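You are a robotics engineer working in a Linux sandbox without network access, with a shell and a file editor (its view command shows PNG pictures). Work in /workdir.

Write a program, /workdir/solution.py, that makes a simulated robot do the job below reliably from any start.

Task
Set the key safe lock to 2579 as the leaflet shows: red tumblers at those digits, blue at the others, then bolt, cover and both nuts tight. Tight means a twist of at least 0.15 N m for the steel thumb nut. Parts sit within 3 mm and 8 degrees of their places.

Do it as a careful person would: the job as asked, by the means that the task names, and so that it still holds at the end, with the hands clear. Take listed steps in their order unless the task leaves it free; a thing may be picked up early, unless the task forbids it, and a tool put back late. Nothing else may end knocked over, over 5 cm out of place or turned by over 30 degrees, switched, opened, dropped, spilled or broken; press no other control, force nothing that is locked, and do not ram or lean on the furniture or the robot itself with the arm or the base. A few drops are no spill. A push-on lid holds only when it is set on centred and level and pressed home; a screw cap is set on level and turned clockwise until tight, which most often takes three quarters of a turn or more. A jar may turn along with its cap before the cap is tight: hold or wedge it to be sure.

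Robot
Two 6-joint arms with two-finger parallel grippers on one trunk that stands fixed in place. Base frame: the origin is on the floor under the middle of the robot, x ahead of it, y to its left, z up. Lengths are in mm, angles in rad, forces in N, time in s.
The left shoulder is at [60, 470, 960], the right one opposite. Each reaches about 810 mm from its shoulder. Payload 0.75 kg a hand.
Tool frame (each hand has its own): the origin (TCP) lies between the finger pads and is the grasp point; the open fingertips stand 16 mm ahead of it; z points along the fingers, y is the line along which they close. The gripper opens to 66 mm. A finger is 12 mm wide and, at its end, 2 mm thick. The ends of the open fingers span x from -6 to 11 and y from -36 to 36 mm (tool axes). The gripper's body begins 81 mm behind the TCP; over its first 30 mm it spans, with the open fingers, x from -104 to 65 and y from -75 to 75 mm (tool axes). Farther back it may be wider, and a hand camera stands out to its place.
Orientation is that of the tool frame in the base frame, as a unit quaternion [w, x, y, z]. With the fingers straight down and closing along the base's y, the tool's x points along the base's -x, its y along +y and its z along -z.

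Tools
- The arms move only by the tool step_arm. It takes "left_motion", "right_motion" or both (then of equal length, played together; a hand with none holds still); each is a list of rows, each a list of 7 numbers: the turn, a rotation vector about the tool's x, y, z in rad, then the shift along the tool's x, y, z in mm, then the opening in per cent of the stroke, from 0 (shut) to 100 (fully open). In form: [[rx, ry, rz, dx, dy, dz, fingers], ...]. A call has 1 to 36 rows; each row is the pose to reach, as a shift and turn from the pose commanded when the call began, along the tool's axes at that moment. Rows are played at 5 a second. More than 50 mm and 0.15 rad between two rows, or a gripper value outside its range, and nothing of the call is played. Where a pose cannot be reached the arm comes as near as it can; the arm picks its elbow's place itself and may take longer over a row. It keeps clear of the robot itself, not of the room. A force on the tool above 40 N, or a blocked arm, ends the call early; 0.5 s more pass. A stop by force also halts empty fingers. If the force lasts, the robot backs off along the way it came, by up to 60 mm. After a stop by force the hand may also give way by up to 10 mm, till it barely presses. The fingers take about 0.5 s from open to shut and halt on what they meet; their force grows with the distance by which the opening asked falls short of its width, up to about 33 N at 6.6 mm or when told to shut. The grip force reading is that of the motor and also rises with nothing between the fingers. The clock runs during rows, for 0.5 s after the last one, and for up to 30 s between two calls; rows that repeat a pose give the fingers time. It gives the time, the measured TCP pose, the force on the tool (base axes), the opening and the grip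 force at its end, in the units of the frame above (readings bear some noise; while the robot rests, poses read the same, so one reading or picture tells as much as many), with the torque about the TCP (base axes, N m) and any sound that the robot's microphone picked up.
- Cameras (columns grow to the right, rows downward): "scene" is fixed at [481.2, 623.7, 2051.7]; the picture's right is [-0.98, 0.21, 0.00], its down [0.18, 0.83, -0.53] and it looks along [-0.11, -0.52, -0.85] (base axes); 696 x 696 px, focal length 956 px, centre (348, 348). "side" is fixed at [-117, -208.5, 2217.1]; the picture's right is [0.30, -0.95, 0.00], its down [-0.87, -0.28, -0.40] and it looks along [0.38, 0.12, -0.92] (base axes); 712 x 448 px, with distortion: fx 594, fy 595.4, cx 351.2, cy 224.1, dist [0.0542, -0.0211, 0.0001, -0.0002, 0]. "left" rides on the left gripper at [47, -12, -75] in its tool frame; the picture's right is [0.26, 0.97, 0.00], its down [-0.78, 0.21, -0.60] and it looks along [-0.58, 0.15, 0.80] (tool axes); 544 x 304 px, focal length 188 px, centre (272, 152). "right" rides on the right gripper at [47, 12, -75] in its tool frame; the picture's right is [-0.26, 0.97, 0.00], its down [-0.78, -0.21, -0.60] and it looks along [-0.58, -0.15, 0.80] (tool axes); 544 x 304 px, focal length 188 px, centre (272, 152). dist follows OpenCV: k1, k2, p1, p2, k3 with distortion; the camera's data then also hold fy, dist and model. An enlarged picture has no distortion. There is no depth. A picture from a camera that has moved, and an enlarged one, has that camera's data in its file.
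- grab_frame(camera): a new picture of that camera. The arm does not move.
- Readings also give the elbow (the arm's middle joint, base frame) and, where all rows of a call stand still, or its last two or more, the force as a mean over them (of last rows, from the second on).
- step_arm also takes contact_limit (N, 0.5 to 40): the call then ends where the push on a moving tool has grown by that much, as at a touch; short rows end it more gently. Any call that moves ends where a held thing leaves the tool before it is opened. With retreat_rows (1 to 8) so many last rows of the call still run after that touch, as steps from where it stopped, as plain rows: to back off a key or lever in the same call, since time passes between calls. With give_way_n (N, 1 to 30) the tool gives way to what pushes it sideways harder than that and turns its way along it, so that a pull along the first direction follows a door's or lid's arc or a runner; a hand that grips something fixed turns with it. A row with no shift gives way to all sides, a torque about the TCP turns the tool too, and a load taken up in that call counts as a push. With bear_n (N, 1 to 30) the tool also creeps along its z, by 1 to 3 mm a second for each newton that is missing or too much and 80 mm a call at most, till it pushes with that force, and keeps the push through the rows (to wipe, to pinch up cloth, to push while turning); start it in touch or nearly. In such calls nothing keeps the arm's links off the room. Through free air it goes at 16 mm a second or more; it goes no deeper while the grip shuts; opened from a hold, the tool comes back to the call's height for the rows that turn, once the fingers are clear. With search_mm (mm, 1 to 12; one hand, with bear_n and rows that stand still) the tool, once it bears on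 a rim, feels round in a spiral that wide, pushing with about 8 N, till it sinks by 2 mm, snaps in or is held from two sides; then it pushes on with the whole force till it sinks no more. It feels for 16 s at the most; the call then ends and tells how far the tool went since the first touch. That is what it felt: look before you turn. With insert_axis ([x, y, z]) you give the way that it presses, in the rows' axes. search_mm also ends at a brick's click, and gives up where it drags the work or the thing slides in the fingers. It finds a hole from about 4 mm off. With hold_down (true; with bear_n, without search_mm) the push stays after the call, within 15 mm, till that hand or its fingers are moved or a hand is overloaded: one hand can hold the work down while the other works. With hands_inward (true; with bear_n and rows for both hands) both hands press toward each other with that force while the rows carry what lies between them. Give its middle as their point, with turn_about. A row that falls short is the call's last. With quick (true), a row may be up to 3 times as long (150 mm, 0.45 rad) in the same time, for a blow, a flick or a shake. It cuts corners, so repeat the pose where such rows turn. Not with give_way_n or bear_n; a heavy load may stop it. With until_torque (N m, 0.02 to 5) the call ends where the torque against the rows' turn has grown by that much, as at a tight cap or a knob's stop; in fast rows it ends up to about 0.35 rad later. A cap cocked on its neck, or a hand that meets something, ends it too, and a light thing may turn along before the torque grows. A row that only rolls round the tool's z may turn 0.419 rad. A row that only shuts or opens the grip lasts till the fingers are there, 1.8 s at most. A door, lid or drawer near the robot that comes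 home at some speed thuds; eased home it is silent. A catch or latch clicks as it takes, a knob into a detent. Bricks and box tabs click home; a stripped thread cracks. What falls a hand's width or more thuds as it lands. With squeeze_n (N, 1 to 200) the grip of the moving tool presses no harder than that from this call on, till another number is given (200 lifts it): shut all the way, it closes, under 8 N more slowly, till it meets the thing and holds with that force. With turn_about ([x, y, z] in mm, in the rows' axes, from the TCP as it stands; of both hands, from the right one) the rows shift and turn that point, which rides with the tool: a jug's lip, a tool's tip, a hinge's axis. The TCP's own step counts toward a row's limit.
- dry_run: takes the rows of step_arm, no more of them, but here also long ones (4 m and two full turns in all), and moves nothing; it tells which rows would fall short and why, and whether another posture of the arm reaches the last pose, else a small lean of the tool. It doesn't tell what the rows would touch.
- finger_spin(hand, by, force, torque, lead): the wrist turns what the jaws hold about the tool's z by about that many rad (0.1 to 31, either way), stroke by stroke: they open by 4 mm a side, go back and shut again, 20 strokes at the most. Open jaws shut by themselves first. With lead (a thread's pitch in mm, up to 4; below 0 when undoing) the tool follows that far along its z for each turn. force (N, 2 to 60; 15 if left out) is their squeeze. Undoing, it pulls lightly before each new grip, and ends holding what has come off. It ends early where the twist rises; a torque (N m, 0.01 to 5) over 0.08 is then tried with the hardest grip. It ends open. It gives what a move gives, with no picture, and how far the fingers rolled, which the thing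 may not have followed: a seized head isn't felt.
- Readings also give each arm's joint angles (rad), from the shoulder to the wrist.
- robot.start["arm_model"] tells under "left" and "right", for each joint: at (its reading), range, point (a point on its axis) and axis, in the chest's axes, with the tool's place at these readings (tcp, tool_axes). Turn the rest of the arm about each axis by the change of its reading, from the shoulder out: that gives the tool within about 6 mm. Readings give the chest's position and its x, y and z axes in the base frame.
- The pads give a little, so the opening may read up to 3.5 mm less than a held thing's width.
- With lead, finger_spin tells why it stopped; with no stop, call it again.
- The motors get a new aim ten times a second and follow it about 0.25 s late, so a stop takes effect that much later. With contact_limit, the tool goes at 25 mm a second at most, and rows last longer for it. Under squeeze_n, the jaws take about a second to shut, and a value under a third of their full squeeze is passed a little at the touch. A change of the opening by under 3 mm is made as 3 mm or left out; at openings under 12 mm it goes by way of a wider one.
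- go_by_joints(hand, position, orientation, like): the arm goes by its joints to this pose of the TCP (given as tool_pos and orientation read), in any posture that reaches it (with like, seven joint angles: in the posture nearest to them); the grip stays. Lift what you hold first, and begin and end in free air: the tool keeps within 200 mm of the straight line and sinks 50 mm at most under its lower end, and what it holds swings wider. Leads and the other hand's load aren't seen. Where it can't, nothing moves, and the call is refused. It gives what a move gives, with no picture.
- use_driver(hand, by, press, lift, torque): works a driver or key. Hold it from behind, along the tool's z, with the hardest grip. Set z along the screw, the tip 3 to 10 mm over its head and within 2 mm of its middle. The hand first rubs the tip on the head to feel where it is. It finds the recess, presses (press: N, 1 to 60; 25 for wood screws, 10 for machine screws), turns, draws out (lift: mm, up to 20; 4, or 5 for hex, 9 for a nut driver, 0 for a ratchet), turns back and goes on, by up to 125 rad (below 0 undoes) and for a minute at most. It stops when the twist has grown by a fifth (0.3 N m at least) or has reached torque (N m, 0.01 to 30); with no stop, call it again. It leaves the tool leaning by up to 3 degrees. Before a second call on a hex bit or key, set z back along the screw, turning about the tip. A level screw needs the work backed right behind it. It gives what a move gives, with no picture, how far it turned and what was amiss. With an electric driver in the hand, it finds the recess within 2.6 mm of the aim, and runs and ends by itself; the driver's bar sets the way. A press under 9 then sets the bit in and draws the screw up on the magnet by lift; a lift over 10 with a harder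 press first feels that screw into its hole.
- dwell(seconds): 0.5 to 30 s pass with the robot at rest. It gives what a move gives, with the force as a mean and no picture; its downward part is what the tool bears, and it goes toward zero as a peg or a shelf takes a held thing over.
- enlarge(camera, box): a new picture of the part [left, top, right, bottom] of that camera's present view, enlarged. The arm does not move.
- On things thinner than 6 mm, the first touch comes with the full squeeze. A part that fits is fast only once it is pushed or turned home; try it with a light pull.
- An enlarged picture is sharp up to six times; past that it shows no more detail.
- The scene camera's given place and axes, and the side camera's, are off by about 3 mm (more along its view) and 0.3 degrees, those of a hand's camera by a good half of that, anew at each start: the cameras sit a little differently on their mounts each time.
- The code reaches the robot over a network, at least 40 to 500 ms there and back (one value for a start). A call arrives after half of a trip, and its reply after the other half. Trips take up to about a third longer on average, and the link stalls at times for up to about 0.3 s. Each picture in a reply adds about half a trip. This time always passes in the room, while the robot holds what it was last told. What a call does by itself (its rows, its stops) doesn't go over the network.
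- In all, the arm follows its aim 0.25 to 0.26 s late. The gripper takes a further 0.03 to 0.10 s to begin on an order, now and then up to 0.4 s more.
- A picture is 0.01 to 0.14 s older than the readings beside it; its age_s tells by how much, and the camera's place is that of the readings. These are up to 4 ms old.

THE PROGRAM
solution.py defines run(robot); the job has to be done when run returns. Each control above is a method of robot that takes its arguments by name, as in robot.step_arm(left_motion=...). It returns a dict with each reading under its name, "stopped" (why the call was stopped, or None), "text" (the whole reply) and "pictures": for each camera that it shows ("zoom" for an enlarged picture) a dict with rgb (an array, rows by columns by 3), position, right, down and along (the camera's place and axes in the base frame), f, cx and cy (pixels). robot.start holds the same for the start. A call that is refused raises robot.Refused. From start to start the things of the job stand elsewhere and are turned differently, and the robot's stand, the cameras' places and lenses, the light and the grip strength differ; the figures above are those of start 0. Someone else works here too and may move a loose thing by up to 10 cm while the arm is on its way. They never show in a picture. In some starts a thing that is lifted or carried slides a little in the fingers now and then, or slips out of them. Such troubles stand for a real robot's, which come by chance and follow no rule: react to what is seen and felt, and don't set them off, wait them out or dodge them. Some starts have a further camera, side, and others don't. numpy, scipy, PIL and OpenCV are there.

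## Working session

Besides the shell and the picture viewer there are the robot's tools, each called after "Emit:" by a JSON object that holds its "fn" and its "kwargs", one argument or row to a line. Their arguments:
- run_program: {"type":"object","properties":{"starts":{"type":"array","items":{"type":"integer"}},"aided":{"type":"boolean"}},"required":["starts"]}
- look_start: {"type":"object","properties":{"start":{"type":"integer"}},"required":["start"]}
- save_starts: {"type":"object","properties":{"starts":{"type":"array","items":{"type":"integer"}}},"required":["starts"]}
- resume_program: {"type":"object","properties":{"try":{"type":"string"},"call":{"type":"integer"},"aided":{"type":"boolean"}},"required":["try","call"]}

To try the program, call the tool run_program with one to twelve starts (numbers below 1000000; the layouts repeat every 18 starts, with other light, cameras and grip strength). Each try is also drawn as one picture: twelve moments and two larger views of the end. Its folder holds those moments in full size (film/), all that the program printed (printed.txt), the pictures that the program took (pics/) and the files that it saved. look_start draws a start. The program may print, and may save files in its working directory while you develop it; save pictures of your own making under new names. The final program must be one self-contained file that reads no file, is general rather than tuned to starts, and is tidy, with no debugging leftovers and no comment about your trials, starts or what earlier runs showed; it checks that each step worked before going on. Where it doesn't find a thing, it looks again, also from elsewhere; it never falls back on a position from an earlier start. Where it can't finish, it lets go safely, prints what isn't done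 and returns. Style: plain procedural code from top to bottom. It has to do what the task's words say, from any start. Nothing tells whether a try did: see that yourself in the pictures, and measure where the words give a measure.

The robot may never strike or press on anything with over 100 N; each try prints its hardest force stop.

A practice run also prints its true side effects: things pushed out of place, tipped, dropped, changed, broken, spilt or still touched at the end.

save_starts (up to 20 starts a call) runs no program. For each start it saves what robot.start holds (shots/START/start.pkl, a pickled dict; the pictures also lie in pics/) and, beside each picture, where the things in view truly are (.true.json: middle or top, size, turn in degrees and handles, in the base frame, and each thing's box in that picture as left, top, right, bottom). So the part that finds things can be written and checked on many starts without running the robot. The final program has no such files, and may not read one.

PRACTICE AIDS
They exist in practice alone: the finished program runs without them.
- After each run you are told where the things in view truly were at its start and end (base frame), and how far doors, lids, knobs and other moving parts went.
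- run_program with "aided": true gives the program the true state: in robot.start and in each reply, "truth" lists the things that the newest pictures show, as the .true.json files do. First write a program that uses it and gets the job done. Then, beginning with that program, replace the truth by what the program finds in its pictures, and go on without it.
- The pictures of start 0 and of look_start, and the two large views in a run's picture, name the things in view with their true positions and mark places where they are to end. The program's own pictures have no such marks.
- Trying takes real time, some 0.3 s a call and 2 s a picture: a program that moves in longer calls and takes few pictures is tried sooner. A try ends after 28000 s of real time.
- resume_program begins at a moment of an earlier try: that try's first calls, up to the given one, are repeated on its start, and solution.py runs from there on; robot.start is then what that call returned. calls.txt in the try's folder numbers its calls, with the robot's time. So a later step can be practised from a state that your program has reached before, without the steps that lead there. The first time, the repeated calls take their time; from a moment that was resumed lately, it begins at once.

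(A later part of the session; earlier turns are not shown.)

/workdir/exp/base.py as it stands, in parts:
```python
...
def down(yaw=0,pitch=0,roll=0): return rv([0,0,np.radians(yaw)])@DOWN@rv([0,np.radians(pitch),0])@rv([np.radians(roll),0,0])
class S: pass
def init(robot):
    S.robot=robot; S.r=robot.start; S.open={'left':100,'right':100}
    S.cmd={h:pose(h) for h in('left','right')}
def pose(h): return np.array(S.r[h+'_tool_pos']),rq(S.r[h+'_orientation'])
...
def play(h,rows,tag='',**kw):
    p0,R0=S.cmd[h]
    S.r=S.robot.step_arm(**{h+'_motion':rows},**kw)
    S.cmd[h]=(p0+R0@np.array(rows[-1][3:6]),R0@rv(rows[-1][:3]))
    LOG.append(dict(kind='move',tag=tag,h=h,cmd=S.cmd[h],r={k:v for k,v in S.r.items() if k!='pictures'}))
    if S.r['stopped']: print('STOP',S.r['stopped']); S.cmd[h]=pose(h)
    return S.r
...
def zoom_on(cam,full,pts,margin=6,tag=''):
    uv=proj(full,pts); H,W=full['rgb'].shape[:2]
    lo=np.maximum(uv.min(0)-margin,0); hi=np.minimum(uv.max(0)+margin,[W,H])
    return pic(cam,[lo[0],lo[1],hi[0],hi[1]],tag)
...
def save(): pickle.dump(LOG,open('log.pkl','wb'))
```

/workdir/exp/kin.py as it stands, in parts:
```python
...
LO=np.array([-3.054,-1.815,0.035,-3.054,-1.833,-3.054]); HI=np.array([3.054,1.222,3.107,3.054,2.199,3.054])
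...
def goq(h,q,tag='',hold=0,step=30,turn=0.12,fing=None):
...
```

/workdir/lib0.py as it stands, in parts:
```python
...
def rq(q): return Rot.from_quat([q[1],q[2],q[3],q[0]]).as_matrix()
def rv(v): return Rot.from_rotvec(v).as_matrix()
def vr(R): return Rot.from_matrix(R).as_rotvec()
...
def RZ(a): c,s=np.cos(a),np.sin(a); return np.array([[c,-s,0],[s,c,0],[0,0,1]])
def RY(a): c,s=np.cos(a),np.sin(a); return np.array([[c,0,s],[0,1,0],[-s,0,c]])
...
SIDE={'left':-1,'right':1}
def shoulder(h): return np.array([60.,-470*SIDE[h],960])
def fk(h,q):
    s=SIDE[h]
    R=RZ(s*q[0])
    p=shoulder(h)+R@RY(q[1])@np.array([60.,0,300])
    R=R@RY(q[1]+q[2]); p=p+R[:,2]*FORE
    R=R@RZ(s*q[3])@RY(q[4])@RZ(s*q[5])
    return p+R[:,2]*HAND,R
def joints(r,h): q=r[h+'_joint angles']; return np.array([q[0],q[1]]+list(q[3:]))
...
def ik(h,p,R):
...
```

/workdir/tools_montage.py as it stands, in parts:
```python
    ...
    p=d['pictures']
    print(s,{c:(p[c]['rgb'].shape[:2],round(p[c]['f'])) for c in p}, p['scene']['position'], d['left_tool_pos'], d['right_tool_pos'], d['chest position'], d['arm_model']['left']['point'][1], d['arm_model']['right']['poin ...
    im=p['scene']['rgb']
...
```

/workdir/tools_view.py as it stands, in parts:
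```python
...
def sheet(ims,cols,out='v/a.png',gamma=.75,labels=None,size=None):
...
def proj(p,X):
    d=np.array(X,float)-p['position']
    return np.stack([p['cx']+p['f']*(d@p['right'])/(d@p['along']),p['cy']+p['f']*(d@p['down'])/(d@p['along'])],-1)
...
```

View /workdir/v/a.png

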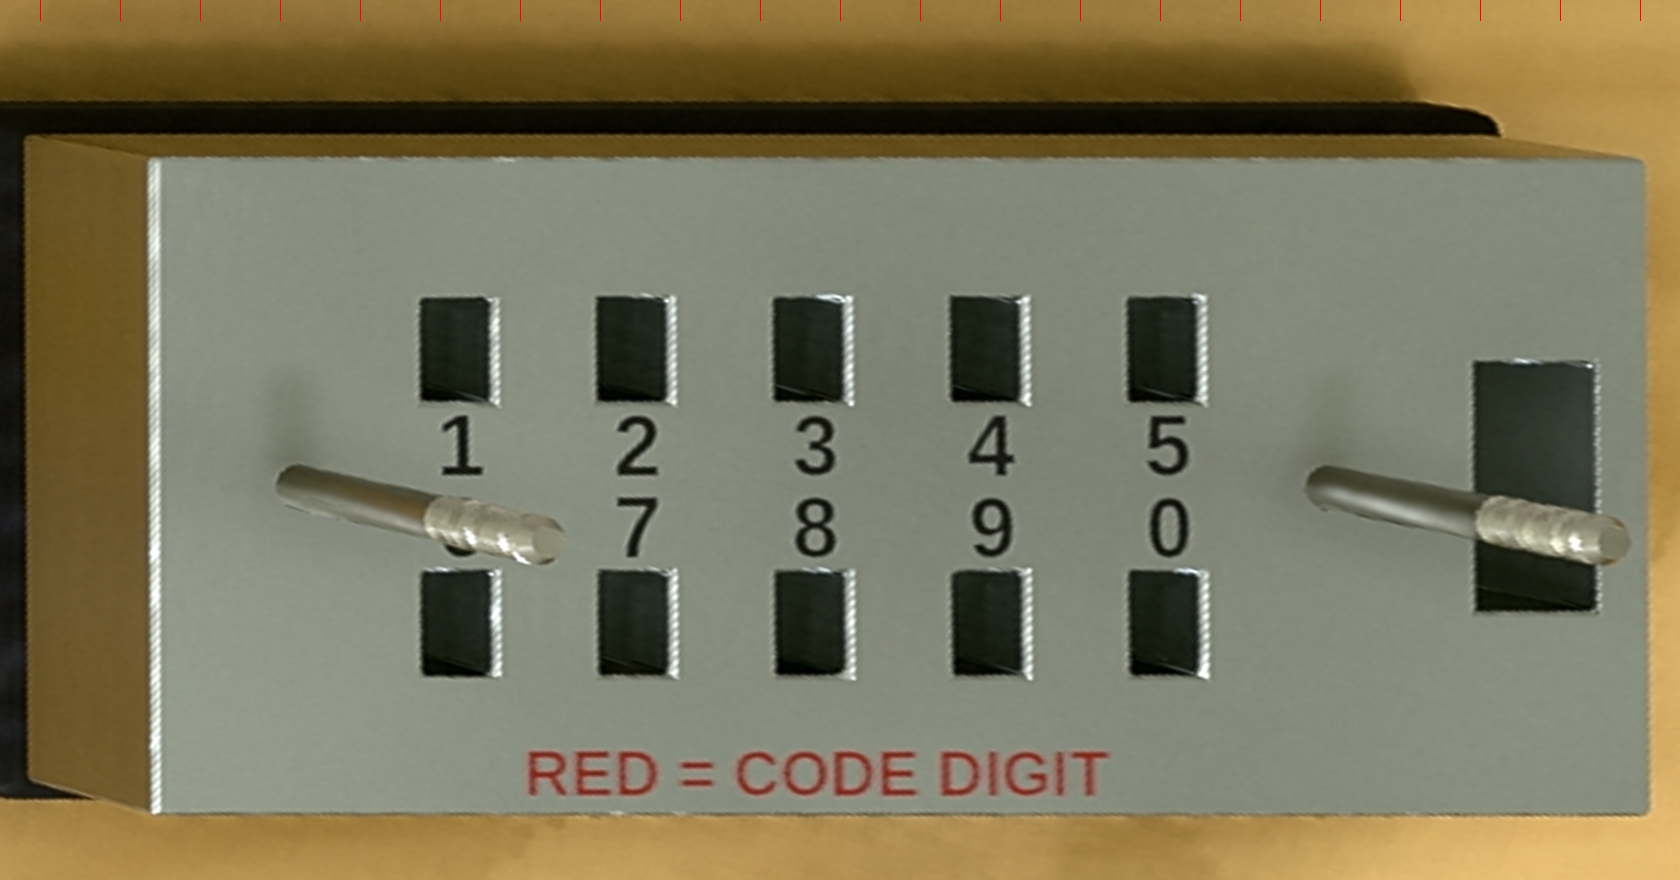

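```bash
cd /workdir; cat > exp/vis.py <<'E'
import cv2
def campose(p): return np.array(p['position'],float),np.stack([p['right'],p['down'],p['along']],1)
def ortho(R): return Rot.from_matrix(R).as_matrix()
def pix(p,X,c,R):
    d=(X-c)@R
    return d[...,:2]/np.maximum(d[...,2:],1)*p['f']+[p['cx'],p['cy']]
def samp(im,uv):
    uv=(uv-.5).astype(np.float32)
    return cv2.remap(im,uv[...,0],uv[...,1],cv2.INTER_LINEAR,borderMode=cv2.BORDER_REPLICATE)
def rect_pts(cx,cy,z,hx,hy,step):
    P=[];T=[]
    for s in(-1,1):
        for t in np.linspace(-hy+1,hy-1,int(2*hy/step)+2): P.append([cx+s*hx,cy+t,z]);T.append([0,1,0])
        for t in np.linspace(-hx+1,hx-1,int(2*hx/step)+2): P.append([cx+t,cy+s*hy,z]);T.append([1,0,0])
    return np.array(P,float),np.array(T,float)
def door_model():
    L=[rect_pts(0,0,0,41,93,4),rect_pts(0,-79.3,0,15.8,7.8,3)]
    for x in(17,-17):
        for y in(55,33,11,-11,-33): L.append(rect_pts(x,y,0,6.8,4.8,3))
    return np.vstack([l[0] for l in L]),np.vstack([l[1] for l in L])
def normals(p,X,T,c,R):
    uv=pix(p,X,c,R); t=pix(p,X+.1*T,c,R)-uv; t/=np.linalg.norm(t,axis=1,keepdims=True)+1e-9
    return uv,np.stack([-t[:,1],t[:,0]],1)
def coarse(p,X,T,c,R,reach,blur):
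    im=cv2.GaussianBlur(np.log(p['rgb'].astype(np.float32)+15),(0,0),.8)
    gx=cv2.Sobel(im,cv2.CV_32F,1,0)/8; gy=cv2.Sobel(im,cv2.CV_32F,0,1)/8
    a=(gx*gx-gy*gy).sum(2); b=(2*gx*gy).sum(2); m=(gx*gx+gy*gy).sum(2)+.04**2
    F=cv2.GaussianBlur(np.dstack([a/m,b/m]),(0,0),blur); H,W=m.shape
    F=cv2.copyMakeBorder(F,reach,reach,reach,reach,cv2.BORDER_CONSTANT,value=0)
    best=None
    mid=X.mean(0)
    for roll in(-.06,-.03,0,.03,.06):
      for sc in(-.05,0,.05):
        ax=(mid-c)/np.linalg.norm(mid-c)
        R2=rv(ax*roll)@R; c2=c+(mid-c)*sc
        uv,n=normals(p,X,T,c2,R2)
        ok=(uv[:,0]>0)&(uv[:,1]>0)&(uv[:,0]<W)&(uv[:,1]<H)
        S_=np.zeros((2*reach+1,2*reach+1),np.float32)
        for (u,v),(nx,ny) in zip(uv[ok].astype(int),n[ok]):
            S_+=F[v:v+2*reach+1,u:u+2*reach+1]@np.float32([nx*nx-ny*ny,2*nx*ny])
        k=np.unravel_index(S_.argmax(),S_.shape)
        if best is None or S_.max()>best[0]: best=(S_.max(),c2,R2,np.array([k[1],k[0]])-reach,uv[ok])
    s,c2,R2,d,uv=best
    m=uv.mean(0)-[p['cx'],p['cy']]
    a=np.r_[m,p['f']]; b=np.r_[m+d,p['f']]; a/=np.linalg.norm(a); b/=np.linalg.norm(b)
    return c2,R2@rv(np.cross(b,a)),s/len(uv)
def refine(p,X,T,c,R,reaches=(6,4,3,2,2)):
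    im=cv2.GaussianBlur(np.log(p['rgb'].astype(np.float32)+15),(0,0),.6); H,W=im.shape[:2]
    for reach in reaches:
        uv,n=normals(p,X,T,c,R)
        ok=(uv[:,0]>4)&(uv[:,1]>4)&(uv[:,0]<W-4)&(uv[:,1]<H-4)
        uv,n,Y=uv[ok],n[ok],X[ok]
        s=np.arange(-reach-1,reach+1.01,.25)
        pr=samp(im,uv[:,None]+n[:,None]*s[None,:,None])
        g=np.linalg.norm(pr[:,4:]-pr[:,:-4],axis=2); s=s[2:-2]
        pk=(g[:,1:-1]>=g[:,:-2])&(g[:,1:-1]>g[:,2:]); g=g[:,1:-1]*pk; s=s[1:-1]
        k=(np.sqrt(g)*np.exp(-.5*(s/reach*1.5)**2)).argmax(1); gm=g[np.arange(len(k)),k]
        tgt=uv+n*s[k][:,None]; w0=np.clip(gm/.12,0,1)*(gm>.03)
        for it in range(4):
            r=((pix(p,Y,c,R)-tgt)*n).sum(1); J=np.zeros((len(r),6))
            for i in range(3):
                e=np.eye(3)[i]
                J[:,i]=(((pix(p,Y,c+e*.01,R)-tgt)*n).sum(1)-r)/.01
                J[:,3+i]=(((pix(p,Y,c,rv(e*1e-4)@R)-tgt)*n).sum(1)-r)/1e-4
            w=w0/(1+(r/(reach/4))**2)
            Hh=J.T@(J*w[:,None])+np.diag([.01]*3+[100]*3)
            d=-np.linalg.solve(Hh,J.T@(w*r)); c=c+d[:3]; R=rv(d[3:])@R
    return c,R,dict(n=len(r),good=float(((abs(r)<.8)&(w0>.3)).mean()),H=Hh)
E
cat exp/base.py exp/kin.py exp/vis.py > lib0.py; cat > t1.py <<'E'
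from lib0 import *
from tools_view import sheet
import sys
np.set_printoptions(suppress=True,precision=1,linewidth=200)
run=sys.argv[1]
L=pickle.load(open(run+'/log.pkl','rb'))
P=[e for e in L if e['kind']=='pic' and e['cam']!='scene']
X,T=door_model(); X=X+[float(sys.argv[2]),float(sys.argv[3]),931]
ims=[];out=[]
for a,b in zip(P,P[1:]):
    if a['tag']!='full' or b['tag']!='door': continue
    p=a['pic']; c0,R0=campose(p); R0=ortho(R0)
    c,R,s=coarse(p,X,T,c0,R0,30,1.)
    c,R,i1=refine(p,X,T,c,R,(3,2,1.5))
    p=b['pic']; c0,R0=campose(p); R0=ortho(R0)
    c,R,i=refine(p,X,T,c,R)
    h=a['cam']; r=a['r']; tp=np.array(r[h+'_tool_pos']); tR=rq(r[h+'_orientation'])
    E=R@R0.T; dt=c+E@(tp-c0)-tp
    print(len(ims),h,'%.2f %.2f %d'%(s,i['good'],i['n']),'tcp err',dt,'rot',np.degrees(vr(E)),'| tool',tR.T@dt,tR.T@np.degrees(vr(E)))
    out.append(dict(h=h,r=r,c0=c0,R0=R0,c=c,R=R,i=i,cmd=a['cmd'][h]))
    im=p['rgb'].copy()
    for u in pix(p,X,c,R): cv2.circle(im,(int(u[0]*4-2),int(u[1]*4-2)),3,(255,0,255),-1,cv2.LINE_AA,2)
    ims.append(im)
pickle.dump(out,open(run+'/pnp.pkl','wb'))
sheet(ims[:12],3,labels=range(99))
E
python3 t1.py runs/005_start1 373 -196
```

```text
0 right 0.49 0.62 398 tcp err [ 3.8 -2.1 -0. ] rot [2.2 1.5 0.5] | tool [-3.6 -2.3 -0.9] [-2.2  1.5 -0.3]
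1 right 0.55 0.83 206 tcp err [-5.3 -2.4 -7.4] rot [-1.   1.3 -0.2] | tool [-8.3 -1.9  4.2] [-0.3 -1.5 -0.5]
2 right 0.63 0.69 398 tcp err [ 1.1 -3.8 -1.3] rot [0.1 2.2 0.2] | tool [ 1.4 -3.6  1.7] [-1.3  1.7 -0.3]
3 right 0.59 0.54 398 tcp err [ 3.7 -5.1 -2. ] rot [ 0.2  1.8 -0.1] | tool [ 0.3 -6.6  1.1] [-0.7  1.3  0.9]
4 right 0.56 0.84 153 tcp err [-0.5  3.8  1.7] rot [-0.2  2.4  0.9] | tool [-1.9 -3.2 -2.1] [-1.  -2.1 -1.2]
5 right 0.56 0.62 398 tcp err [ 1.6 -3.9  0.1] rot [0.8 1.9 0.1] | tool [-1.4 -4.  -0.4] [-0.9  1.9  0.3]
6 right 0.51 0.62 398 tcp err [ 2.  -0.4  0.5] rot [0.8 1.6 0.5] | tool [-1.3 -1.6 -0.5] [-1.8  0.7 -0. ]
7 right 0.57 0.71 334 tcp err [-2.  -4.  -0.7] rot [0.7 2.2 0.3] | tool [-1.5 -4.3  0.2] [ 1.   2.  -0.1]
8 right 0.59 0.83 313 tcp err [-5.7 -0.7 -4.3] rot [-0.2  2.   0.1] | tool [-6.3 -2.7  1.9] [ 0.8 -1.8 -0.4]
9 right 0.67 0.81 378 tcp err [ 2.8 -3.1  1.1] rot [1.1 1.9 0.8] | tool [ 0.  -4.1 -1.4] [-2.   0.8 -0.9]
10 right 0.59 0.59 292 tcp err [-3.2 -3.3  1.6] rot [1.4 2.4 0.2] | tool [-3.9 -2.8 -0.9] [ 2.5  1.  -0.7]
11 right 0.41 0.54 291 tcp err [-1.1 -4.4  1. ] rot [3.  3.  0.1] | tool [-4.2  0.4 -2.1] [3.8 1.8 0.6]
12 right 0.55 0.69 284 tcp err [-3.8 -0.8 -1.2] rot [0.9 1.5 0.3] | tool [-2.5 -3.2  0.1] [1.8 0.1 0.3]
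13 right 0.64 0.78 375 tcp err [ 0.2 -3.3  0.1] rot [1.1 1.9 0.2] | tool [-0.6 -3.3  0.1] [-0.8  2.  -0.3]
14 right 0.53 0.59 398 tcp err [ 1.5 -1.9 -1.8] rot [0.4 1.9 0.3] | tool [ 0.8 -2.1  2. ] [-1.7  0.9 -0. ]
15 right 0.32 0.50 398 tcp err [  1.2  -6.7 -11. ] rot [-1.3  2.5 -0.7] | tool [-7.1 -1.7 10.7] [ 0.7 -2.6 -1. ]
16 right 0.53 0.79 390 tcp err [-1.8  0.5 -3. ] rot [0.2 2.2 0.2] | tool [-2.7  0.6  2.2] [-1.2 -1.5 -1. ]
17 right 0.67 0.79 174 tcp err [-4.7 -3.7 -3.2] rot [ 1.2  1.5 -0. ] | tool [-5.6 -3.8  1. ] [1.7 0.6 0.6]
18 right 0.54 0.58 398 tcp err [ 1.3 -3.   1.2] rot [0.8 2.2 0.3] | tool [-0.9 -3.2 -1.3] [-1.   2.2 -0.4]
19 right 0.63 0.67 345 tcp err [ 0.1 -6.2 -3.2] rot [-0.1  2.  -0.2] | tool [ 0.9 -6.4  2.5] [0.4 2.  0.2]
20 right 0.49 0.58 398 tcp err [ 4.5 -0.9 -0. ] rot [1.6 0.6 0.9] | tool [-4.  -1.9  1.2] [-1.8  0.5  0.4]
21 right 0.46 0.74 398 tcp err [-3.  -4.8 -3.1] rot [-0.1  1.9  0.2] | tool [-3.8 -5.2  0.7] [1.8 0.6 0.3]
22 right 0.67 0.80 161 tcp err [-4.  -4.7 -1.9] rot [ 0.7  1.9 -0.1] | tool [-1.9 -5.9  1.8] [ 1.3  1.5 -0. ]
23 right 0.59 0.78 315 tcp err [-4.5 -1.2  1.4] rot [1.3 0.2 0.4] | tool [-0.6 -4.6 -1.5] [ 0.3  1.2 -0.4]
24 right 0.60 0.84 283 tcp err [-1.4 -1.1 -6.4] rot [-1.3  1.8 -0.5] | tool [-4.5  2.3  4.3] [-1.9 -1.2 -0.6]
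25 right 0.48 0.49 342 tcp err [-1.6 -3.   4.6] rot [0.8 3.7 0.3] | tool [-4.9 -1.1 -2.9] [ 3.2  0.5 -1.9]
26 left 0.46 0.79 398 tcp err [-4.2 -1.5 -0.4] rot [ 0.5 -1.  -0.7] | tool [ 0.3 -4.3  1.1] [-0.7  0.3  1. ]
27 left 0.54 0.83 377 tcp err [-3.6  0.4 -1.7] rot [ 0.5 -1.  -0.6] | tool [-0.7 -4.  -0.1] [-0.2  0.2  1.3]
28 left 0.66 0.75 356 tcp err [ 1.9  2.1 -2.8] rot [-0.  -1.3 -0.9] | tool [-1.5 -3.   2.1] [0.2 0.8 1.3]
29 left 0.55 0.92 398 tcp err [-2.9  1.  -1.9] rot [ 0.6 -1.1 -0.8] | tool [-1.4 -3.3 -0.2] [-0.4  0.5  1.3]
30 left 0.50 0.79 398 tcp err [ 0.3 -3.7 -0.1] rot [ 0.2 -0.7 -0.9] | tool [-0.7 -3.4  1.2] [ 0.1 -0.4  1.1]
31 left 0.46 0.82 398 tcp err [-3.5  1.6 -1.7] rot [ 0.7 -1.  -0.7] | tool [-1.2 -4.  -0.6] [-0.1  0.5  1.3]
32 left 0.47 0.86 398 tcp err [-2.3 -2.2 -0.3] rot [ 0.5 -0.6 -0.7] | tool [-0.9 -3.1  0. ] [-0.5  0.1  0.9]
33 left 0.57 0.74 367 tcp err [ 2.  -3.9 -4.3] rot [-0.3 -1.8 -1.1] | tool [-0.5 -2.2  5.7] [ 0.9 -0.9  1.7]
34 left 0.62 0.78 366 tcp err [ 0.  -3.7 -0.4] rot [ 0.4 -0.9 -0.9] | tool [-0.2 -3.4  1.5] [-0.1 -0.6  1.2]
35 left 0.44 0.80 398 tcp err [ 1.8 -3.4 -0. ] rot [ 0.3 -0.5 -1.1] | tool [-0.8 -3.3  1.6] [ 0.4 -0.2  1.2]
36 left 0.41 0.81 398 tcp err [-1.6 -3.2 -2.2] rot [ 0.3 -0.8 -0.8] | tool [-0.7 -3.7  2. ] [-0.5 -0.5  0.9]
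37 left 0.53 0.83 398 tcp err [-0.9 -3.3 -1.3] rot [ 0.1 -0.9 -0.8] | tool [-0.8 -2.9  2.1] [-0.4 -0.5  1.1]
```

View /workdir/v/a.png

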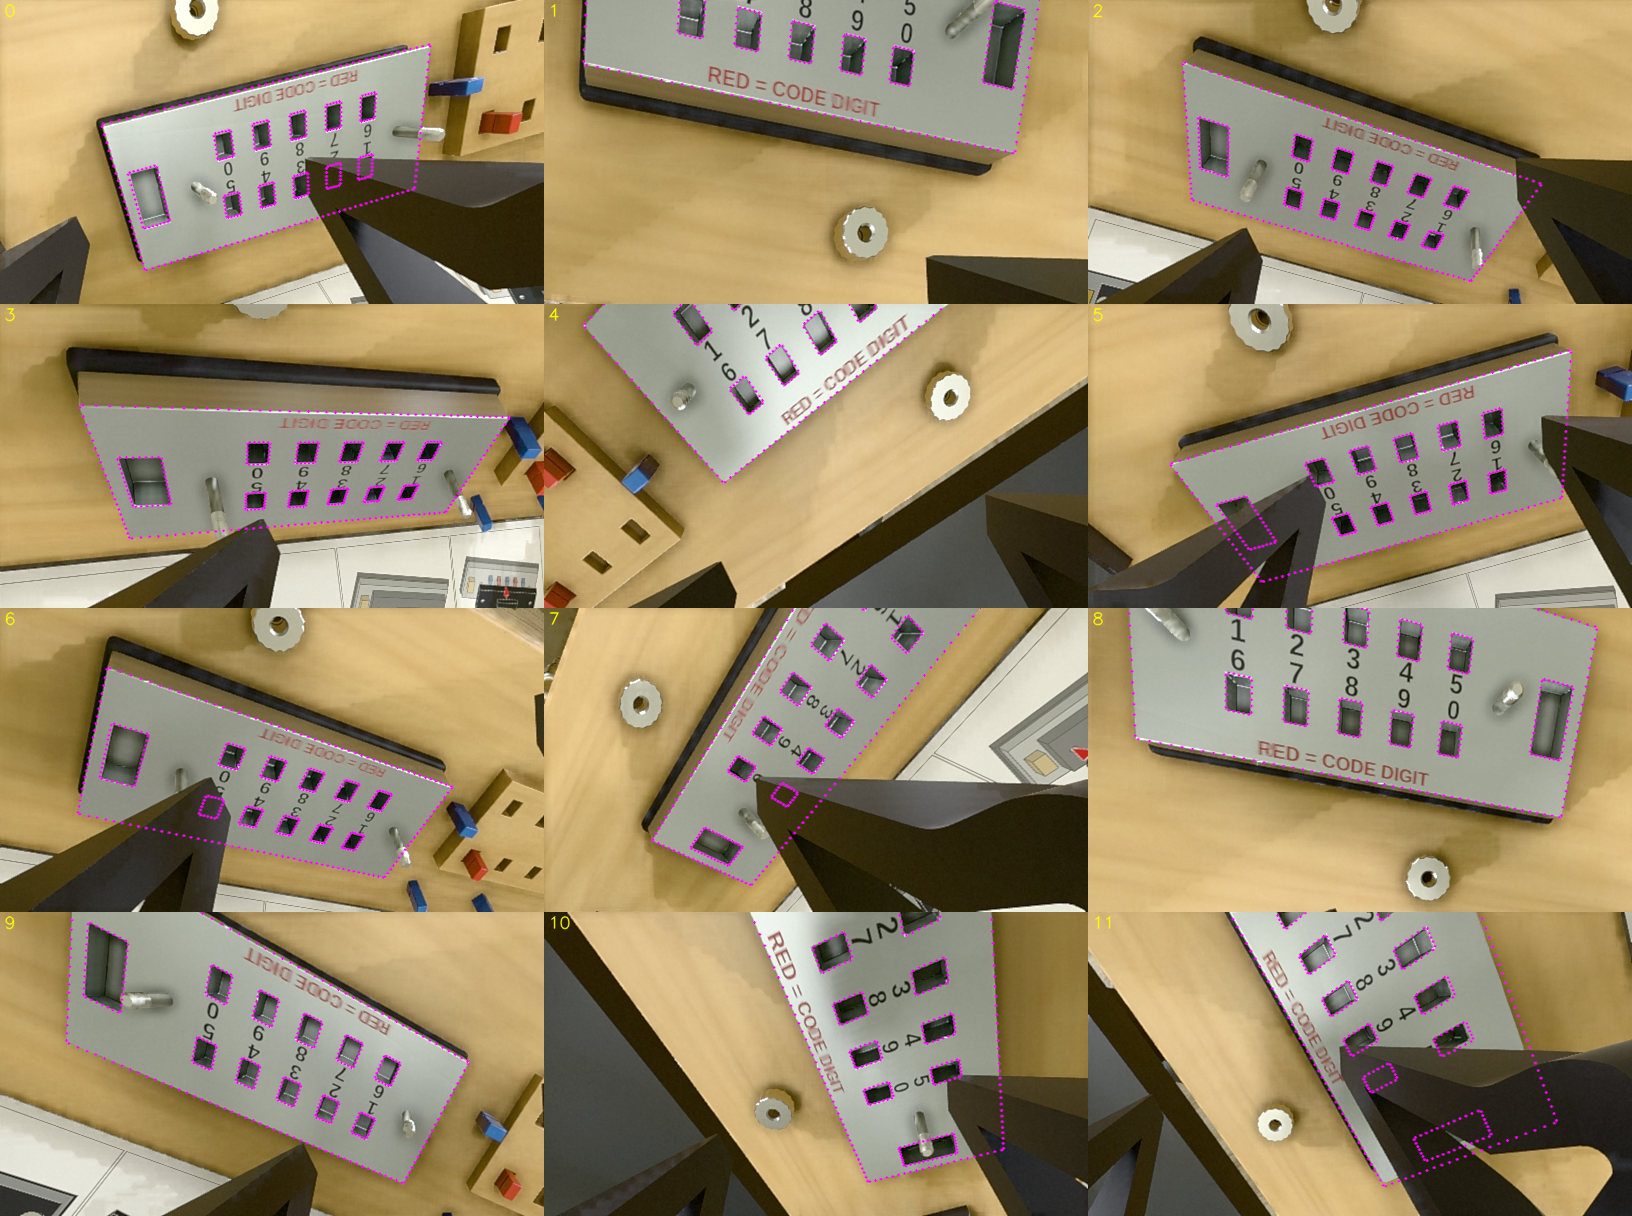

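```bash
cd /workdir; cat > t2.py <<'E'
from lib0 import *
from scipy.optimize import least_squares
import sys
np.set_printoptions(suppress=True,precision=2,linewidth=200)
O=pickle.load(open(sys.argv[1]+'/pnp.pkl','rb'))
def grav(h,q):
    s=SIDE[h]; R=RZ(s*q[0]); sh=shoulder(h)
    el=sh+R@RY(q[1])@np.array([60.,0,300]); R2=R@RY(q[1]+q[2]); wr=el+R2[:,2]*300
    p,Rt=fk(h,q); hand=wr+Rt[:,2]*90-Rt[:,0]*12
    ms=[(.8,sh+(el-sh)*.68),(.75,el+(wr-el)*.6),(.85,hand)]
    g=np.array([0,0,-9.81e-3])
    R3=R2@RZ(s*q[3])
    t=lambda o,ax,ms:sum(np.cross(x-o,m*g)@ax for m,x in ms)
    return np.array([0,t(sh,R[:,1],ms),t(el,R[:,1],ms[1:]),t(wr,s*R2[:,2],ms[2:]),t(wr,R3[:,1],ms[2:]),t(wr,s*Rt[:,2],ms[2:])])
for h in('right','left'):
  A=[o for o in O if o['h']==h]
  for o in A:
    r=o['r']; p=np.array(r[h+'_tool_pos']); R=rq(r[h+'_orientation']); o['q']=ik(h,p,R); o['g']=grav(h,o['q'])
    o['tc']=R.T@(o['c0']-p); o['Rc']=R.T@o['R0']; o['qc']=ik(h,*o['cmd'])
    o['L']=np.linalg.cholesky(np.linalg.inv(np.linalg.inv(o['i']['H'])*1.5**2+np.diag([.2**2]*3+[.001**2]*3))).T
  print(h,np.mean([o['tc'] for o in A],0),np.mean([o['Rc'] for o in A],0).round(4).tolist())
  def res(x,raw=False):
    out=[]
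    for o in A:
        dq=x[:6]*1e-3+x[6:12]*1e-3*o['g']+x[12:18]*1e-3*np.tanh(o['g']/.03)+x[30:36]*1e-3*np.tanh((o['qc']-o['q'])/.002)
        p,R=fk(h,o['q']+dq); p0,R0=fk(h,o['q'])
        c=p+R@(R0.T@(o['c0']-p0)+x[18:21]); Rc=R@rv(x[21:24]*1e-3)@R0.T@o['R0']
        B=rv(x[27:30]*1e-3); c=B@(c-shoulder(h))+shoulder(h)+x[24:27]; Rc=B@Rc
        d=np.r_[c-o['c'],vr(Rc@o['R'].T)]
        tp=p0-o['c0']
        out.append(np.r_[d[:3]+np.cross(d[3:],tp),np.degrees(d[3:])] if raw else o['L']@d)
    return np.array(out)
  for name,sig in [('offs+cam',[50]*6+[0]*12+[3]*3+[5]*3+[1]*3+[0]*9),
                   ('+flex',[50]*6+[0,5,10,30,30,30]+[0]*6+[3]*3+[5]*3+[1]*3+[0]*9),
                   ('+play',[50]*6+[0,5,10,30,30,30]+[0,0,0,10,10,10]+[3]*3+[5]*3+[1]*3+[0]*9),
                   ('+base',[50]*6+[0,5,10,30,30,30]+[0,0,0,10,10,10]+[3]*3+[5]*3+[5]*3+[10]*3+[0]*6),
                   ('+lash',[50]*6+[0,5,10,30,30,30]+[0,0,0,10,10,10]+[3]*3+[5]*3+[5]*3+[10]*3+[10]*6)]:
    sig=np.array(sig,float); m=sig>0
    def full(y): x=np.zeros(36); x[m]=y*sig[m]; return x
    s=least_squares(lambda y:np.r_[res(full(y)).ravel(),y],np.zeros(m.sum()),loss='soft_l1')
    x=full(s.x); r=res(x,True)
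    print(name,'cost %.1f'%s.cost,'rms',np.sqrt((r**2).mean(0))); print('    off',x[:6],'flex',x[6:12],'play',x[12:18],'\n    cam',x[18:24],'base',x[24:30],'lash',x[30:])
  if len(sys.argv)>2: print(np.c_[r,[o['g'] for o in A]])
E
python3 t2.py runs/005_start1
```

```text
right [ 47.66  12.44 -74.7 ] [[-0.2559, -0.7758, -0.5767], [0.9667, -0.2053, -0.1527], [0.0, -0.5966, 0.8025]]
offs+cam cost 64.6 rms [1.2  0.93 1.46 0.49 0.49 0.09]
    off [-13.74   0.41   1.26  37.8   13.67 -21.21] flex [0. 0. 0. 0. 0. 0.] play [0. 0. 0. 0. 0. 0.] 
    cam [-2.12 -2.45 -1.11  0.87  1.08  0.13] base [ 2.89 -0.63 -0.09  0.    0.    0.  ] lash [0. 0. 0. 0. 0. 0.]
+flex cost 62.6 rms [1.18 0.94 1.48 0.49 0.49 0.09]
    off [-14.04   4.38  -7.38  38.14  13.95 -21.46] flex [  0.    -0.36   1.67  -2.91  -3.97 -12.86] play [0. 0. 0. 0. 0. 0.] 
    cam [-1.99 -2.48 -1.41  0.84  0.83  0.12] base [ 2.47 -1.03 -0.3   0.    0.    0.  ] lash [0. 0. 0. 0. 0. 0.]
+play cost 61.5 rms [1.18 0.93 1.49 0.49 0.49 0.09]
    off [-13.81   4.16  -9.68  38.27  14.   -21.19] flex [ 0.   -0.32  2.27 -6.11 -4.44 -4.47] play [ 0.    0.    0.    0.72  0.03 -0.7 ] 
    cam [-2.   -2.48 -1.4   0.9   0.72  0.13] base [ 2.57 -1.09 -0.26  0.    0.    0.  ] lash [0. 0. 0. 0. 0. 0.]
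+base cost 53.5 rms [1.05 0.93 1.34 0.48 0.47 0.09]
    off [-11.72  12.5  -10.31  39.22  13.57 -19.45] flex [ 0.   -0.05  2.81  1.96  0.01 -5.6 ] play [ 0.    0.    0.    0.77  0.12 -0.47] 
    cam [-2.24 -2.44 -0.1   1.27  0.81  0.11] base [  3.41  -1.51   0.11   7.1  -11.3   -0.45] lash [0. 0. 0. 0. 0. 0.]
+lash cost 52.3 rms [1.04 0.94 1.34 0.48 0.47 0.09]
    off [-11.93  12.33 -11.39  39.36  13.49 -19.64] flex [ 0.   -0.09  3.01  1.29  0.1  -5.3 ] play [ 0.    0.    0.    0.72 -0.03 -0.43] 
    cam [-2.22 -2.44 -0.21  1.33  1.03  0.09] base [  3.3   -1.56   0.05   6.51 -10.84  -0.46] lash [-0.   -0.26 -0.41  0.03 -0.2   0.04]
left [ 47.32 -12.33 -75.34] [[0.256, -0.7761, -0.5763], [0.9667, 0.2051, 0.1531], [-0.0007, -0.5963, 0.8027]]
offs+cam cost 20.2 rms [0.51 0.45 1.59 0.21 0.32 0.12]
    off [  2.12  -3.58   6.59  -9.49  -5.78 -14.01] flex [0. 0. 0. 0. 0. 0.] play [0. 0. 0. 0. 0. 0.] 
    cam [-0.74 -3.28  1.09 -1.09  1.73  0.42] base [-0.57 -0.58 -0.28  0.    0.    0.  ] lash [0. 0. 0. 0. 0. 0.]
+flex cost 18.4 rms [0.4  0.43 1.48 0.19 0.32 0.12]
    off [  2.43 -12.13   3.62 -10.31  -7.06 -13.57] flex [ 0.    0.65  1.52  5.34  4.12 -3.86] play [0. 0. 0. 0. 0. 0.] 
    cam [-0.95 -3.18  1.99 -0.66  1.97  0.42] base [-0.46 -0.85 -0.1   0.    0.    0.  ] lash [0. 0. 0. 0. 0. 0.]
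+play cost 18.4 rms [0.4  0.43 1.49 0.19 0.32 0.12]
    off [  2.41 -12.01   3.57 -10.27  -6.77 -13.61] flex [ 0.    0.64  1.51  5.49  4.13 -4.09] play [ 0.    0.    0.   -0.06 -0.27  0.04] 
    cam [-0.95 -3.18  1.99 -0.68  1.96  0.42] base [-0.47 -0.85 -0.1   0.    0.    0.  ] lash [0. 0. 0. 0. 0. 0.]
+base cost 16.1 rms [0.32 0.46 1.42 0.18 0.28 0.12]
    off [  1.9  -21.    10.05  -8.82  -6.73 -13.39] flex [ 0.    0.79  0.7   4.54  4.02 -1.88] play [ 0.    0.    0.   -0.19 -0.27  0.01] 
    cam [-0.97 -2.94  1.54  0.23  2.27  0.42] base [-0.05 -1.73 -1.46  5.07 -1.41 -0.08] lash [0. 0. 0. 0. 0. 0.]
+lash cost 15.7 rms [0.33 0.46 1.43 0.18 0.27 0.12]
    off [  2.3  -21.52   9.3   -9.06  -6.07 -13.05] flex [ 0.    0.82  0.83  4.95  3.53 -2.15] play [ 0.    0.    0.   -0.16 -0.24 -0.08] 
    cam [-0.98 -2.97  1.46  0.36  2.15  0.42] base [ 0.2  -1.72 -1.65  5.21 -1.31 -0.09] lash [-0.15  0.03 -0.02 -0.07  0.32 -0.28]
```

```bash
cd /workdir; cat > exp/e3.py <<'E'
def playq(h,Q,tag):
    p0,R0=S.cmd[h]
    rows=[]
    for q in Q:
        p,R=fk(h,q); rows.append(list(map(float,vr(R0.T@R)))+list(map(float,R0.T@(p-p0)))+[S.open[h]])
    play(h,rows,tag)
def run(robot):
    init(robot)
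    h='right'
    goq('left',ik('left',[300,470,1150],down()))
    sc=robot.start['pictures']['scene']
    P=np.array([300,-150,1100.])
    v=sc['position']-P; v/=np.linalg.norm(v)
    z=np.array([0,0,-1.]); z-=v*(z@v); z/=np.linalg.norm(z)
    for name,R in (('y',np.stack([np.cross(v,z),v,z],1)),('x',np.stack([v,np.cross(z,v),z],1)),('-x',np.stack([-v,np.cross(z,-v),z],1))):
        q=ik(h,P,R); print(name,q)
        if q is None or np.any(q<LO) or np.any(q>HI): continue
        goq(h,q,hold=2,fing=100 if name!='-x' else 20)
        p,R=pose(h)
        zoom_on('scene',sc,[p+R@np.array([a,b,c]) for a in(-130,90) for b in(-90,90) for c in(-220,25)],margin=0,tag='hand'+name)
        zoom_on('scene',sc,[p+R@np.array([a,b,c]) for a in(-40,40) for b in(-50,50) for c in(-90,25)],margin=0,tag='fing'+name)
    q0=ik(h,[360,-60,1000],down())
    goq(h,q0,hold=2,fing=20)
    for k in range(8): playq(h,[q0],'noop')
    for j in (0,2,3,4):
        for k in list(range(1,15))+list(range(13,-1,-1)):
            q=q0.copy(); q[j]+=k*(.001 if j==0 else .002)
            playq(h,[q],f'j{j}')
    rng=np.random.default_rng(0)
    amp=np.array([8,0,14,12,14,12])*1e-3
    for mode in ('none','d1','d2','d1big','ramp'):
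        for k in range(10):
            q=q0+rng.uniform(-1,1,6)*np.array([6,0,10,10,10,10])*1e-3
            if mode=='none': Q=[q]
            if mode=='d1': Q=[q+amp*(-1)**i*(1-i/8) for i in range(9)]
            if mode=='d1big': Q=[q+2*amp*(-1)**i*(1-i/12) for i in range(13)]
            if mode=='d2': Q=[q+amp*(-1)**(i//2)*(1-(i//2)/6) for i in range(13)]
            if mode=='ramp': Q=[q-2*amp]*2+[q-2*amp*(1-i/4) for i in range(1,5)]
            playq(h,Q,mode)
    save()
E
cat exp/base.py exp/kin.py exp/e3.py > solution.py
```

```text
(no output)
```

Emit:
{"fn": "run_program", "kwargs": {
  "starts": [1]
}}

```text
start 1: the program ran to its end; ended at 252 s after 182 calls; force stops 0; side effects: none; picture: runs/006_start1/film.png
truly, at the start (base frame, mm): blue tumbler middle [439.0, -53.0, 919.0], turned -64.0 degrees; red tumbler middle [460.0, 100.0, 919.0], turned 131.0 degrees; blue tumbler middle [359.0, -68.0, 919.0], turned 0.0 degrees; blue tumbler middle [316.0, 157.0, 919.0], turned -126.0 degrees; red tumbler middle [339.0, 30.0, 925.0], turned -90.0 degrees; blue tumbler middle [549.0, 87.0, 919.0], turned -103.0 degrees; red tumbler middle [387.0, -38.0, 925.0], turned -90.0 degrees; blue tumbler middle [288.0, 3.0, 919.0], turned -153.0 degrees; red tumbler middle [287.0, 131.0, 919.0], turned 142.0 degrees; blue tumbler middle [438.0, 20.0, 919.0], turned -111.0 degrees; brass latch bolt middle [297.0, -489.0, 919.0], turned -67.0 degrees; black lock cover middle [369.0, -445.0, 920.0], turned -85.0 degrees; steel thumb nut middle [292.0, -228.0, 912.0], turned 114.0 degrees; steel thumb nut middle [274.0, -407.0, 912.0], turned -175.0 degrees; key safe door middle [373.0, -196.0, 934.0], turned -90.0 degrees; tumbler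 block middle [363.0, 30.0, 912.0], turned -90.0 degrees
truly, at the end (base frame, mm): blue tumbler middle [439.0, -53.0, 919.0], turned -64.0 degrees; red tumbler middle [460.0, 100.0, 919.0], turned 131.0 degrees; blue tumbler middle [359.0, -68.0, 919.0], turned 0.0 degrees; blue tumbler middle [316.0, 157.0, 919.0], turned -126.0 degrees; red tumbler middle [339.0, 30.0, 925.0], turned -90.0 degrees; blue tumbler middle [549.0, 87.0, 919.0], turned -103.0 degrees; red tumbler middle [387.0, -38.0, 925.0], turned -90.0 degrees; blue tumbler middle [288.0, 3.0, 919.0], turned -153.0 degrees; red tumbler middle [287.0, 131.0, 919.0], turned 142.0 degrees; blue tumbler middle [438.0, 20.0, 919.0], turned -111.0 degrees; brass latch bolt middle [297.0, -489.0, 919.0], turned -67.0 degrees; black lock cover middle [369.0, -445.0, 920.0], turned -85.0 degrees; steel thumb nut middle [292.0, -228.0, 912.0], turned 114.0 degrees; steel thumb nut middle [274.0, -407.0, 912.0], turned -175.0 degrees; tumbler block middle [363.0, 30.0, 912.0], turned -90.0 degrees; key safe door middle [373.0, -196.0, 934.0], turned -90.0 degrees
y [ 0.77686333 -0.23810453  1.8369914   0.3708524   0.97383494  0.94425106]
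x [ 0.77686333 -0.23810453  1.8369914   0.3708524   0.97383494  2.51504739]
-x [ 0.77686333 -0.23810453  1.8369914   0.3708524   0.97383494 -0.62654526]
```

```bash
cd /workdir; d=$(ls -d runs/* | tail -1); echo $d; cat > t3.py <<'E'
from lib0 import *
import pickle,sys
from tools_view import sheet
np.set_printoptions(suppress=True,precision=1,linewidth=250)
L=pickle.load(open(sys.argv[1]+'/log.pkl','rb'))
G={}
for e in L:
  if e['kind']=='move' and e['tag']:
    h=e['h'];r=e['r']; p=np.array(r[h+'_tool_pos']); a=ik(h,*e['cmd'])[0]
    G.setdefault(e['tag'],[]).append(np.r_[RZ(-a)@(p-e['cmd'][0]),(joints(r,h)-ik(h,*e['cmd']))*1000])
for k,v in G.items():
    v=np.array(v); print(k); print('  rad',v[:,0]); print('  tan',v[:,1]); print('  z  ',v[:,2])
    if k[0]=='j': print('  q  ',v[:,3+int(k[1])])
    else: print('  std',v.std(0),'mean',v.mean(0))
ims=[]
for e in L:
  if e['kind']=='pic':
    p=e['pic']; r=e['r']; P=np.array(r['right_tool_pos']); R=rq(r['right_orientation']); im=p['rgb'].copy()
    im=(255*(im/255.)**.5).astype(np.uint8)
    ax=0 if e['tag'].endswith('y') else 1; st=50 if e['tag'][0]=='h' else 20
    for a in range(-200,201,st):
        for seg in ([[a,-300],[a,100]],[[-200,a],[200,a]]):
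            u=[proj(p,P+R[:,ax]*s[0]+R[:,2]*s[1]) for s in seg]
            cv2.line(im,tuple(u[0].astype(int)),tuple(u[1].astype(int)),(255,0,0) if a==0 else (0,255,255),1)
    u=proj(p,P+R[:,ax]*st); cv2.putText(im,'+'+'xy'[ax],tuple(u.astype(int)),0,.6,(255,0,255),2)
    ims.append(im)
sheet(ims[::2]+ims[1::2],len(ims)//2,gamma=1,size=(640,640))
E
python3 t3.py $d
```

```text
runs/006_start1
noop
  rad [0.2 0.2 0.3 0.4 0.5 0.7 0.8 0.9]
  tan [-1.2 -1.2 -1.1 -1.1 -1.  -1.2 -1.1 -1.1]
  z   [1.3 1.4 1.5 1.6 1.6 1.6 1.6 1.6]
  std [0.3 0.1 0.1 1.  0.7 1.7 0.  1.  0. ] mean [  0.5  -1.1   1.5  -0.9   5.  -11.5  -3.    6.6  -0.1]
j0
  rad [0.9 1.  1.1 1.  1.  1.  1.1 1.1 1.  1.  1.  1.  0.9 1.  1.  1.  1.  1.  1.  0.9 1.  1.1 1.1 0.8 0.5 0.3 0.4 0.8]
  tan [-1.6 -2.  -1.1 -1.  -1.  -1.5 -1.5 -2.  -2.5 -2.6 -2.  -1.9 -1.2 -0.8 -0.2  0.3  0.8  1.3  1.4  0.5  0.9  0.4  0.6  0.6  0.5  0.9  1.1  1.5]
  z   [ 1.6  1.6  1.4  1.6  1.4  1.3  1.2  1.1  1.   0.9  0.6  0.5  0.5  0.4  0.3  0.2  0.2  0.1  0.   1.   1.1  1.2  1.2  0.9  0.4  0.4  0.5 -1. ]
  q   [-1.1 -2.1 -1.1 -1.1 -2.1 -3.1 -2.1 -3.1 -4.1 -5.1 -4.1 -3.1 -1.1 -0.1  0.9  1.9  2.9  3.9  4.9  1.9  2.9  2.9  1.9  2.9  1.9  2.9  3.9  4.9]
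j2
  rad [ 0.3  0.7  1.1 -0.   0.4  0.8  1.2  1.8  1.5  1.9  1.2  1.2  0.6  1.   0.7  0.3 -0.1 -0.5 -0.2 -0.5 -0.7  0.4  0.3 -0.1 -0.5  0.8  0.4 -0.2]
  tan [ 1.2  0.7  0.6  0.  -0.1 -0.1 -0.1 -0.1  0.4  0.1  0.1  0.1 -0.3 -0.3 -0.2 -0.2 -0.2 -0.4 -0.5 -0.6 -0.6 -0.4 -0.5 -0.5 -0.5 -0.6 -0.6 -0.6]
  z   [-4.3 -3.7 -3.1 -2.5 -1.8 -1.1 -0.6 -0.3 -0.6 -0.  -1.5 -3.6 -2.8 -2.1 -2.7 -3.3 -3.7 -4.1 -4.7 -5.3 -5.5 -1.1 -1.6 -2.3 -2.8 -3.2 -3.8 -4.3]
  q   [  0.1  -1.9  -3.9  -5.9  -9.9 -11.9 -13.9 -13.9 -12.9 -14.9 -10.9  -2.9  -4.9  -6.9  -6.9  -4.9  -2.9  -1.9   0.1   2.1   4.1 -11.9  -9.9  -7.9  -5.9  -3.9  -1.9  -1.9]
j3
  rad [-0.1 -0.4  0.1  0.   0.1  0.1  0.2  0.3  0.1  0.2  0.4  0.5  0.5  0.6  0.6  0.6  1.2  1.2  1.2  1.2  1.   0.9  0.8  0.7  0.7  1.   0.9  0.8]
  tan [-1.  -0.6 -0.9 -0.5 -0.8 -1.2 -0.8 -1.2 -0.8 -1.2 -0.5 -0.9 -1.3 -1.  -0.6 -0.2 -0.3 -0.   0.4  0.1 -1.7 -1.4 -0.9 -0.6 -0.2 -1.5 -1.  -0.5]
  z   [-4.  -3.2 -1.6 -1.5 -1.5 -1.4 -1.4 -1.4 -1.4 -1.4 -1.4 -1.5 -1.6 -1.9 -2.1 -2.1 -2.  -2.8 -2.7 -2.8 -2.9 -2.9 -2.9 -3.  -2.9 -2.8 -3.8 -4. ]
  q   [-7. -6. -8. -5. -7. -9. -5. -7. -6. -8. -5. -7. -9. -7. -3. -1. -1.  1.  3.  5. -4. -2.  0.  2.  4. -2.  0.  2.]
j4
  rad [1.1 0.1 0.6 1.1 1.4 1.7 0.7 1.2 1.5 1.9 2.1 1.6 1.9 2.2 1.8 1.5 1.2 1.3 0.9 2.1 1.7 1.3 0.9 1.4 0.9 0.6 0.3 0.1]
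  tan [-0.5 -1.3 -1.2 -1.1 -1.1 -1.  -0.5 -0.5 -0.5 -0.5 -0.4 -0.4 -0.3 -0.5 -0.5 -0.6 -0.6 -0.6 -0.7  0.1  0.1  0.1  0.1 -0.   0.   0.1  0.  -0.1]
  z   [-4.1 -2.1 -1.9 -1.9 -2.  -2.2 -2.1 -1.5 -1.5 -1.6 -1.6 -1.3 -1.2 -1.2 -1.1 -1.  -0.7  0.2  1.4  0.8  0.6  0.5  0.3 -1.9 -2.1 -2.  -1.9 -1.9]
  q   [-3.4  8.6  6.6  4.6  2.6  0.6  5.6  5.6  3.6  1.6 -0.4  2.6  2.6  0.6  2.6  6.6  8.6 11.6 15.6  8.6 10.6 12.6 13.6  4.6  6.6  8.6 10.6 10.6]
none
  rad [-0.4  1.   1.6 -1.6  0.4 -1.   1.9 -0.9  1.6 -0.2]
  tan [-0.6 -1.1 -0.9  2.2 -1.  -1.   0.7 -0.7  0.8 -1.4]
  z   [-4.5 -3.8 -2.9 -7.2 -5.7 -6.7 -1.7 -5.  -2.5 -4.7]
  std [1.2 1.1 1.7 1.7 0.5 5.5 2.4 2.1 3.3] mean [ 0.2 -0.3 -4.5  0.8 12.  -3.5 -2.6  3.1  1.1]
d1
  rad [ 0.6  1.  -0.   0.7  0.7  0.8  0.3 -0.1  1.   0.8]
  tan [ 1.2  0.3 -0.2 -1.1  0.1  0.3  0.2 -0.6  0.1 -0.1]
  z   [-2.6 -3.6 -3.7 -3.2 -0.8 -3.4 -2.9 -3.4 -2.4 -3.6]
  std [0.4 0.6 0.8 0.9 0.  2.6 1.  2.9 1.7] mean [ 0.6  0.  -3.   1.4 11.7 -7.9 -3.1  5.5  1.2]
d2
  rad [-1.1  0.2  1.4  2.1  0.8  0.8  0.4  1.6  1.9 -0.6]
  tan [ 0.9 -0.8  0.2 -0.7  0.4 -1.2 -1.2 -1.5 -0.5  0. ]
  z   [-6.3 -2.6 -1.4 -1.8 -5.  -1.  -2.9 -2.  -0.9 -7.2]
  std [1.  0.8 2.1 1.9 0.3 7.3 0.9 3.5 2.8] mean [ 0.7 -0.4 -3.1  0.3 11.8 -7.  -3.3  3.1  0.1]
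d1big
  rad [ 0.2  0.6  0.6 -0.1  0.5  1.9  1.   0.9  1.1  0.2]
  tan [-0.7 -0.2 -0.7 -0.3 -0.5  0.4  1.4  0.8 -0.1 -1.8]
  z   [-8.1 -1.5 -4.8 -5.1 -3.3 -0.2 -2.8 -0.7 -2.5 -3.7]
  std [0.5 0.8 2.2 1.7 0.  7.1 0.9 5.1 2.1] mean [ 0.7 -0.2 -3.3  1.1 11.7 -7.4 -3.3  3.4  1.8]
ramp
  rad [2.2 3.2 2.5 3.1 2.4 2.2 2.8 3.  2.6 2.4]
  tan [-2.8 -1.8 -2.2 -2.2 -1.2 -1.7 -2.4 -2.4 -2.1 -2.7]
  z   [-2.1 -1.2 -1.6  1.  -2.1 -1.  -1.6  0.6 -2.3 -2.9]
  std [0.4 0.5 1.2 1.9 0.  3.8 2.4 3.3 3.1] mean [  2.6  -2.1  -1.3  -2.2  11.7 -14.   -5.3   0.5  -3.8]
```

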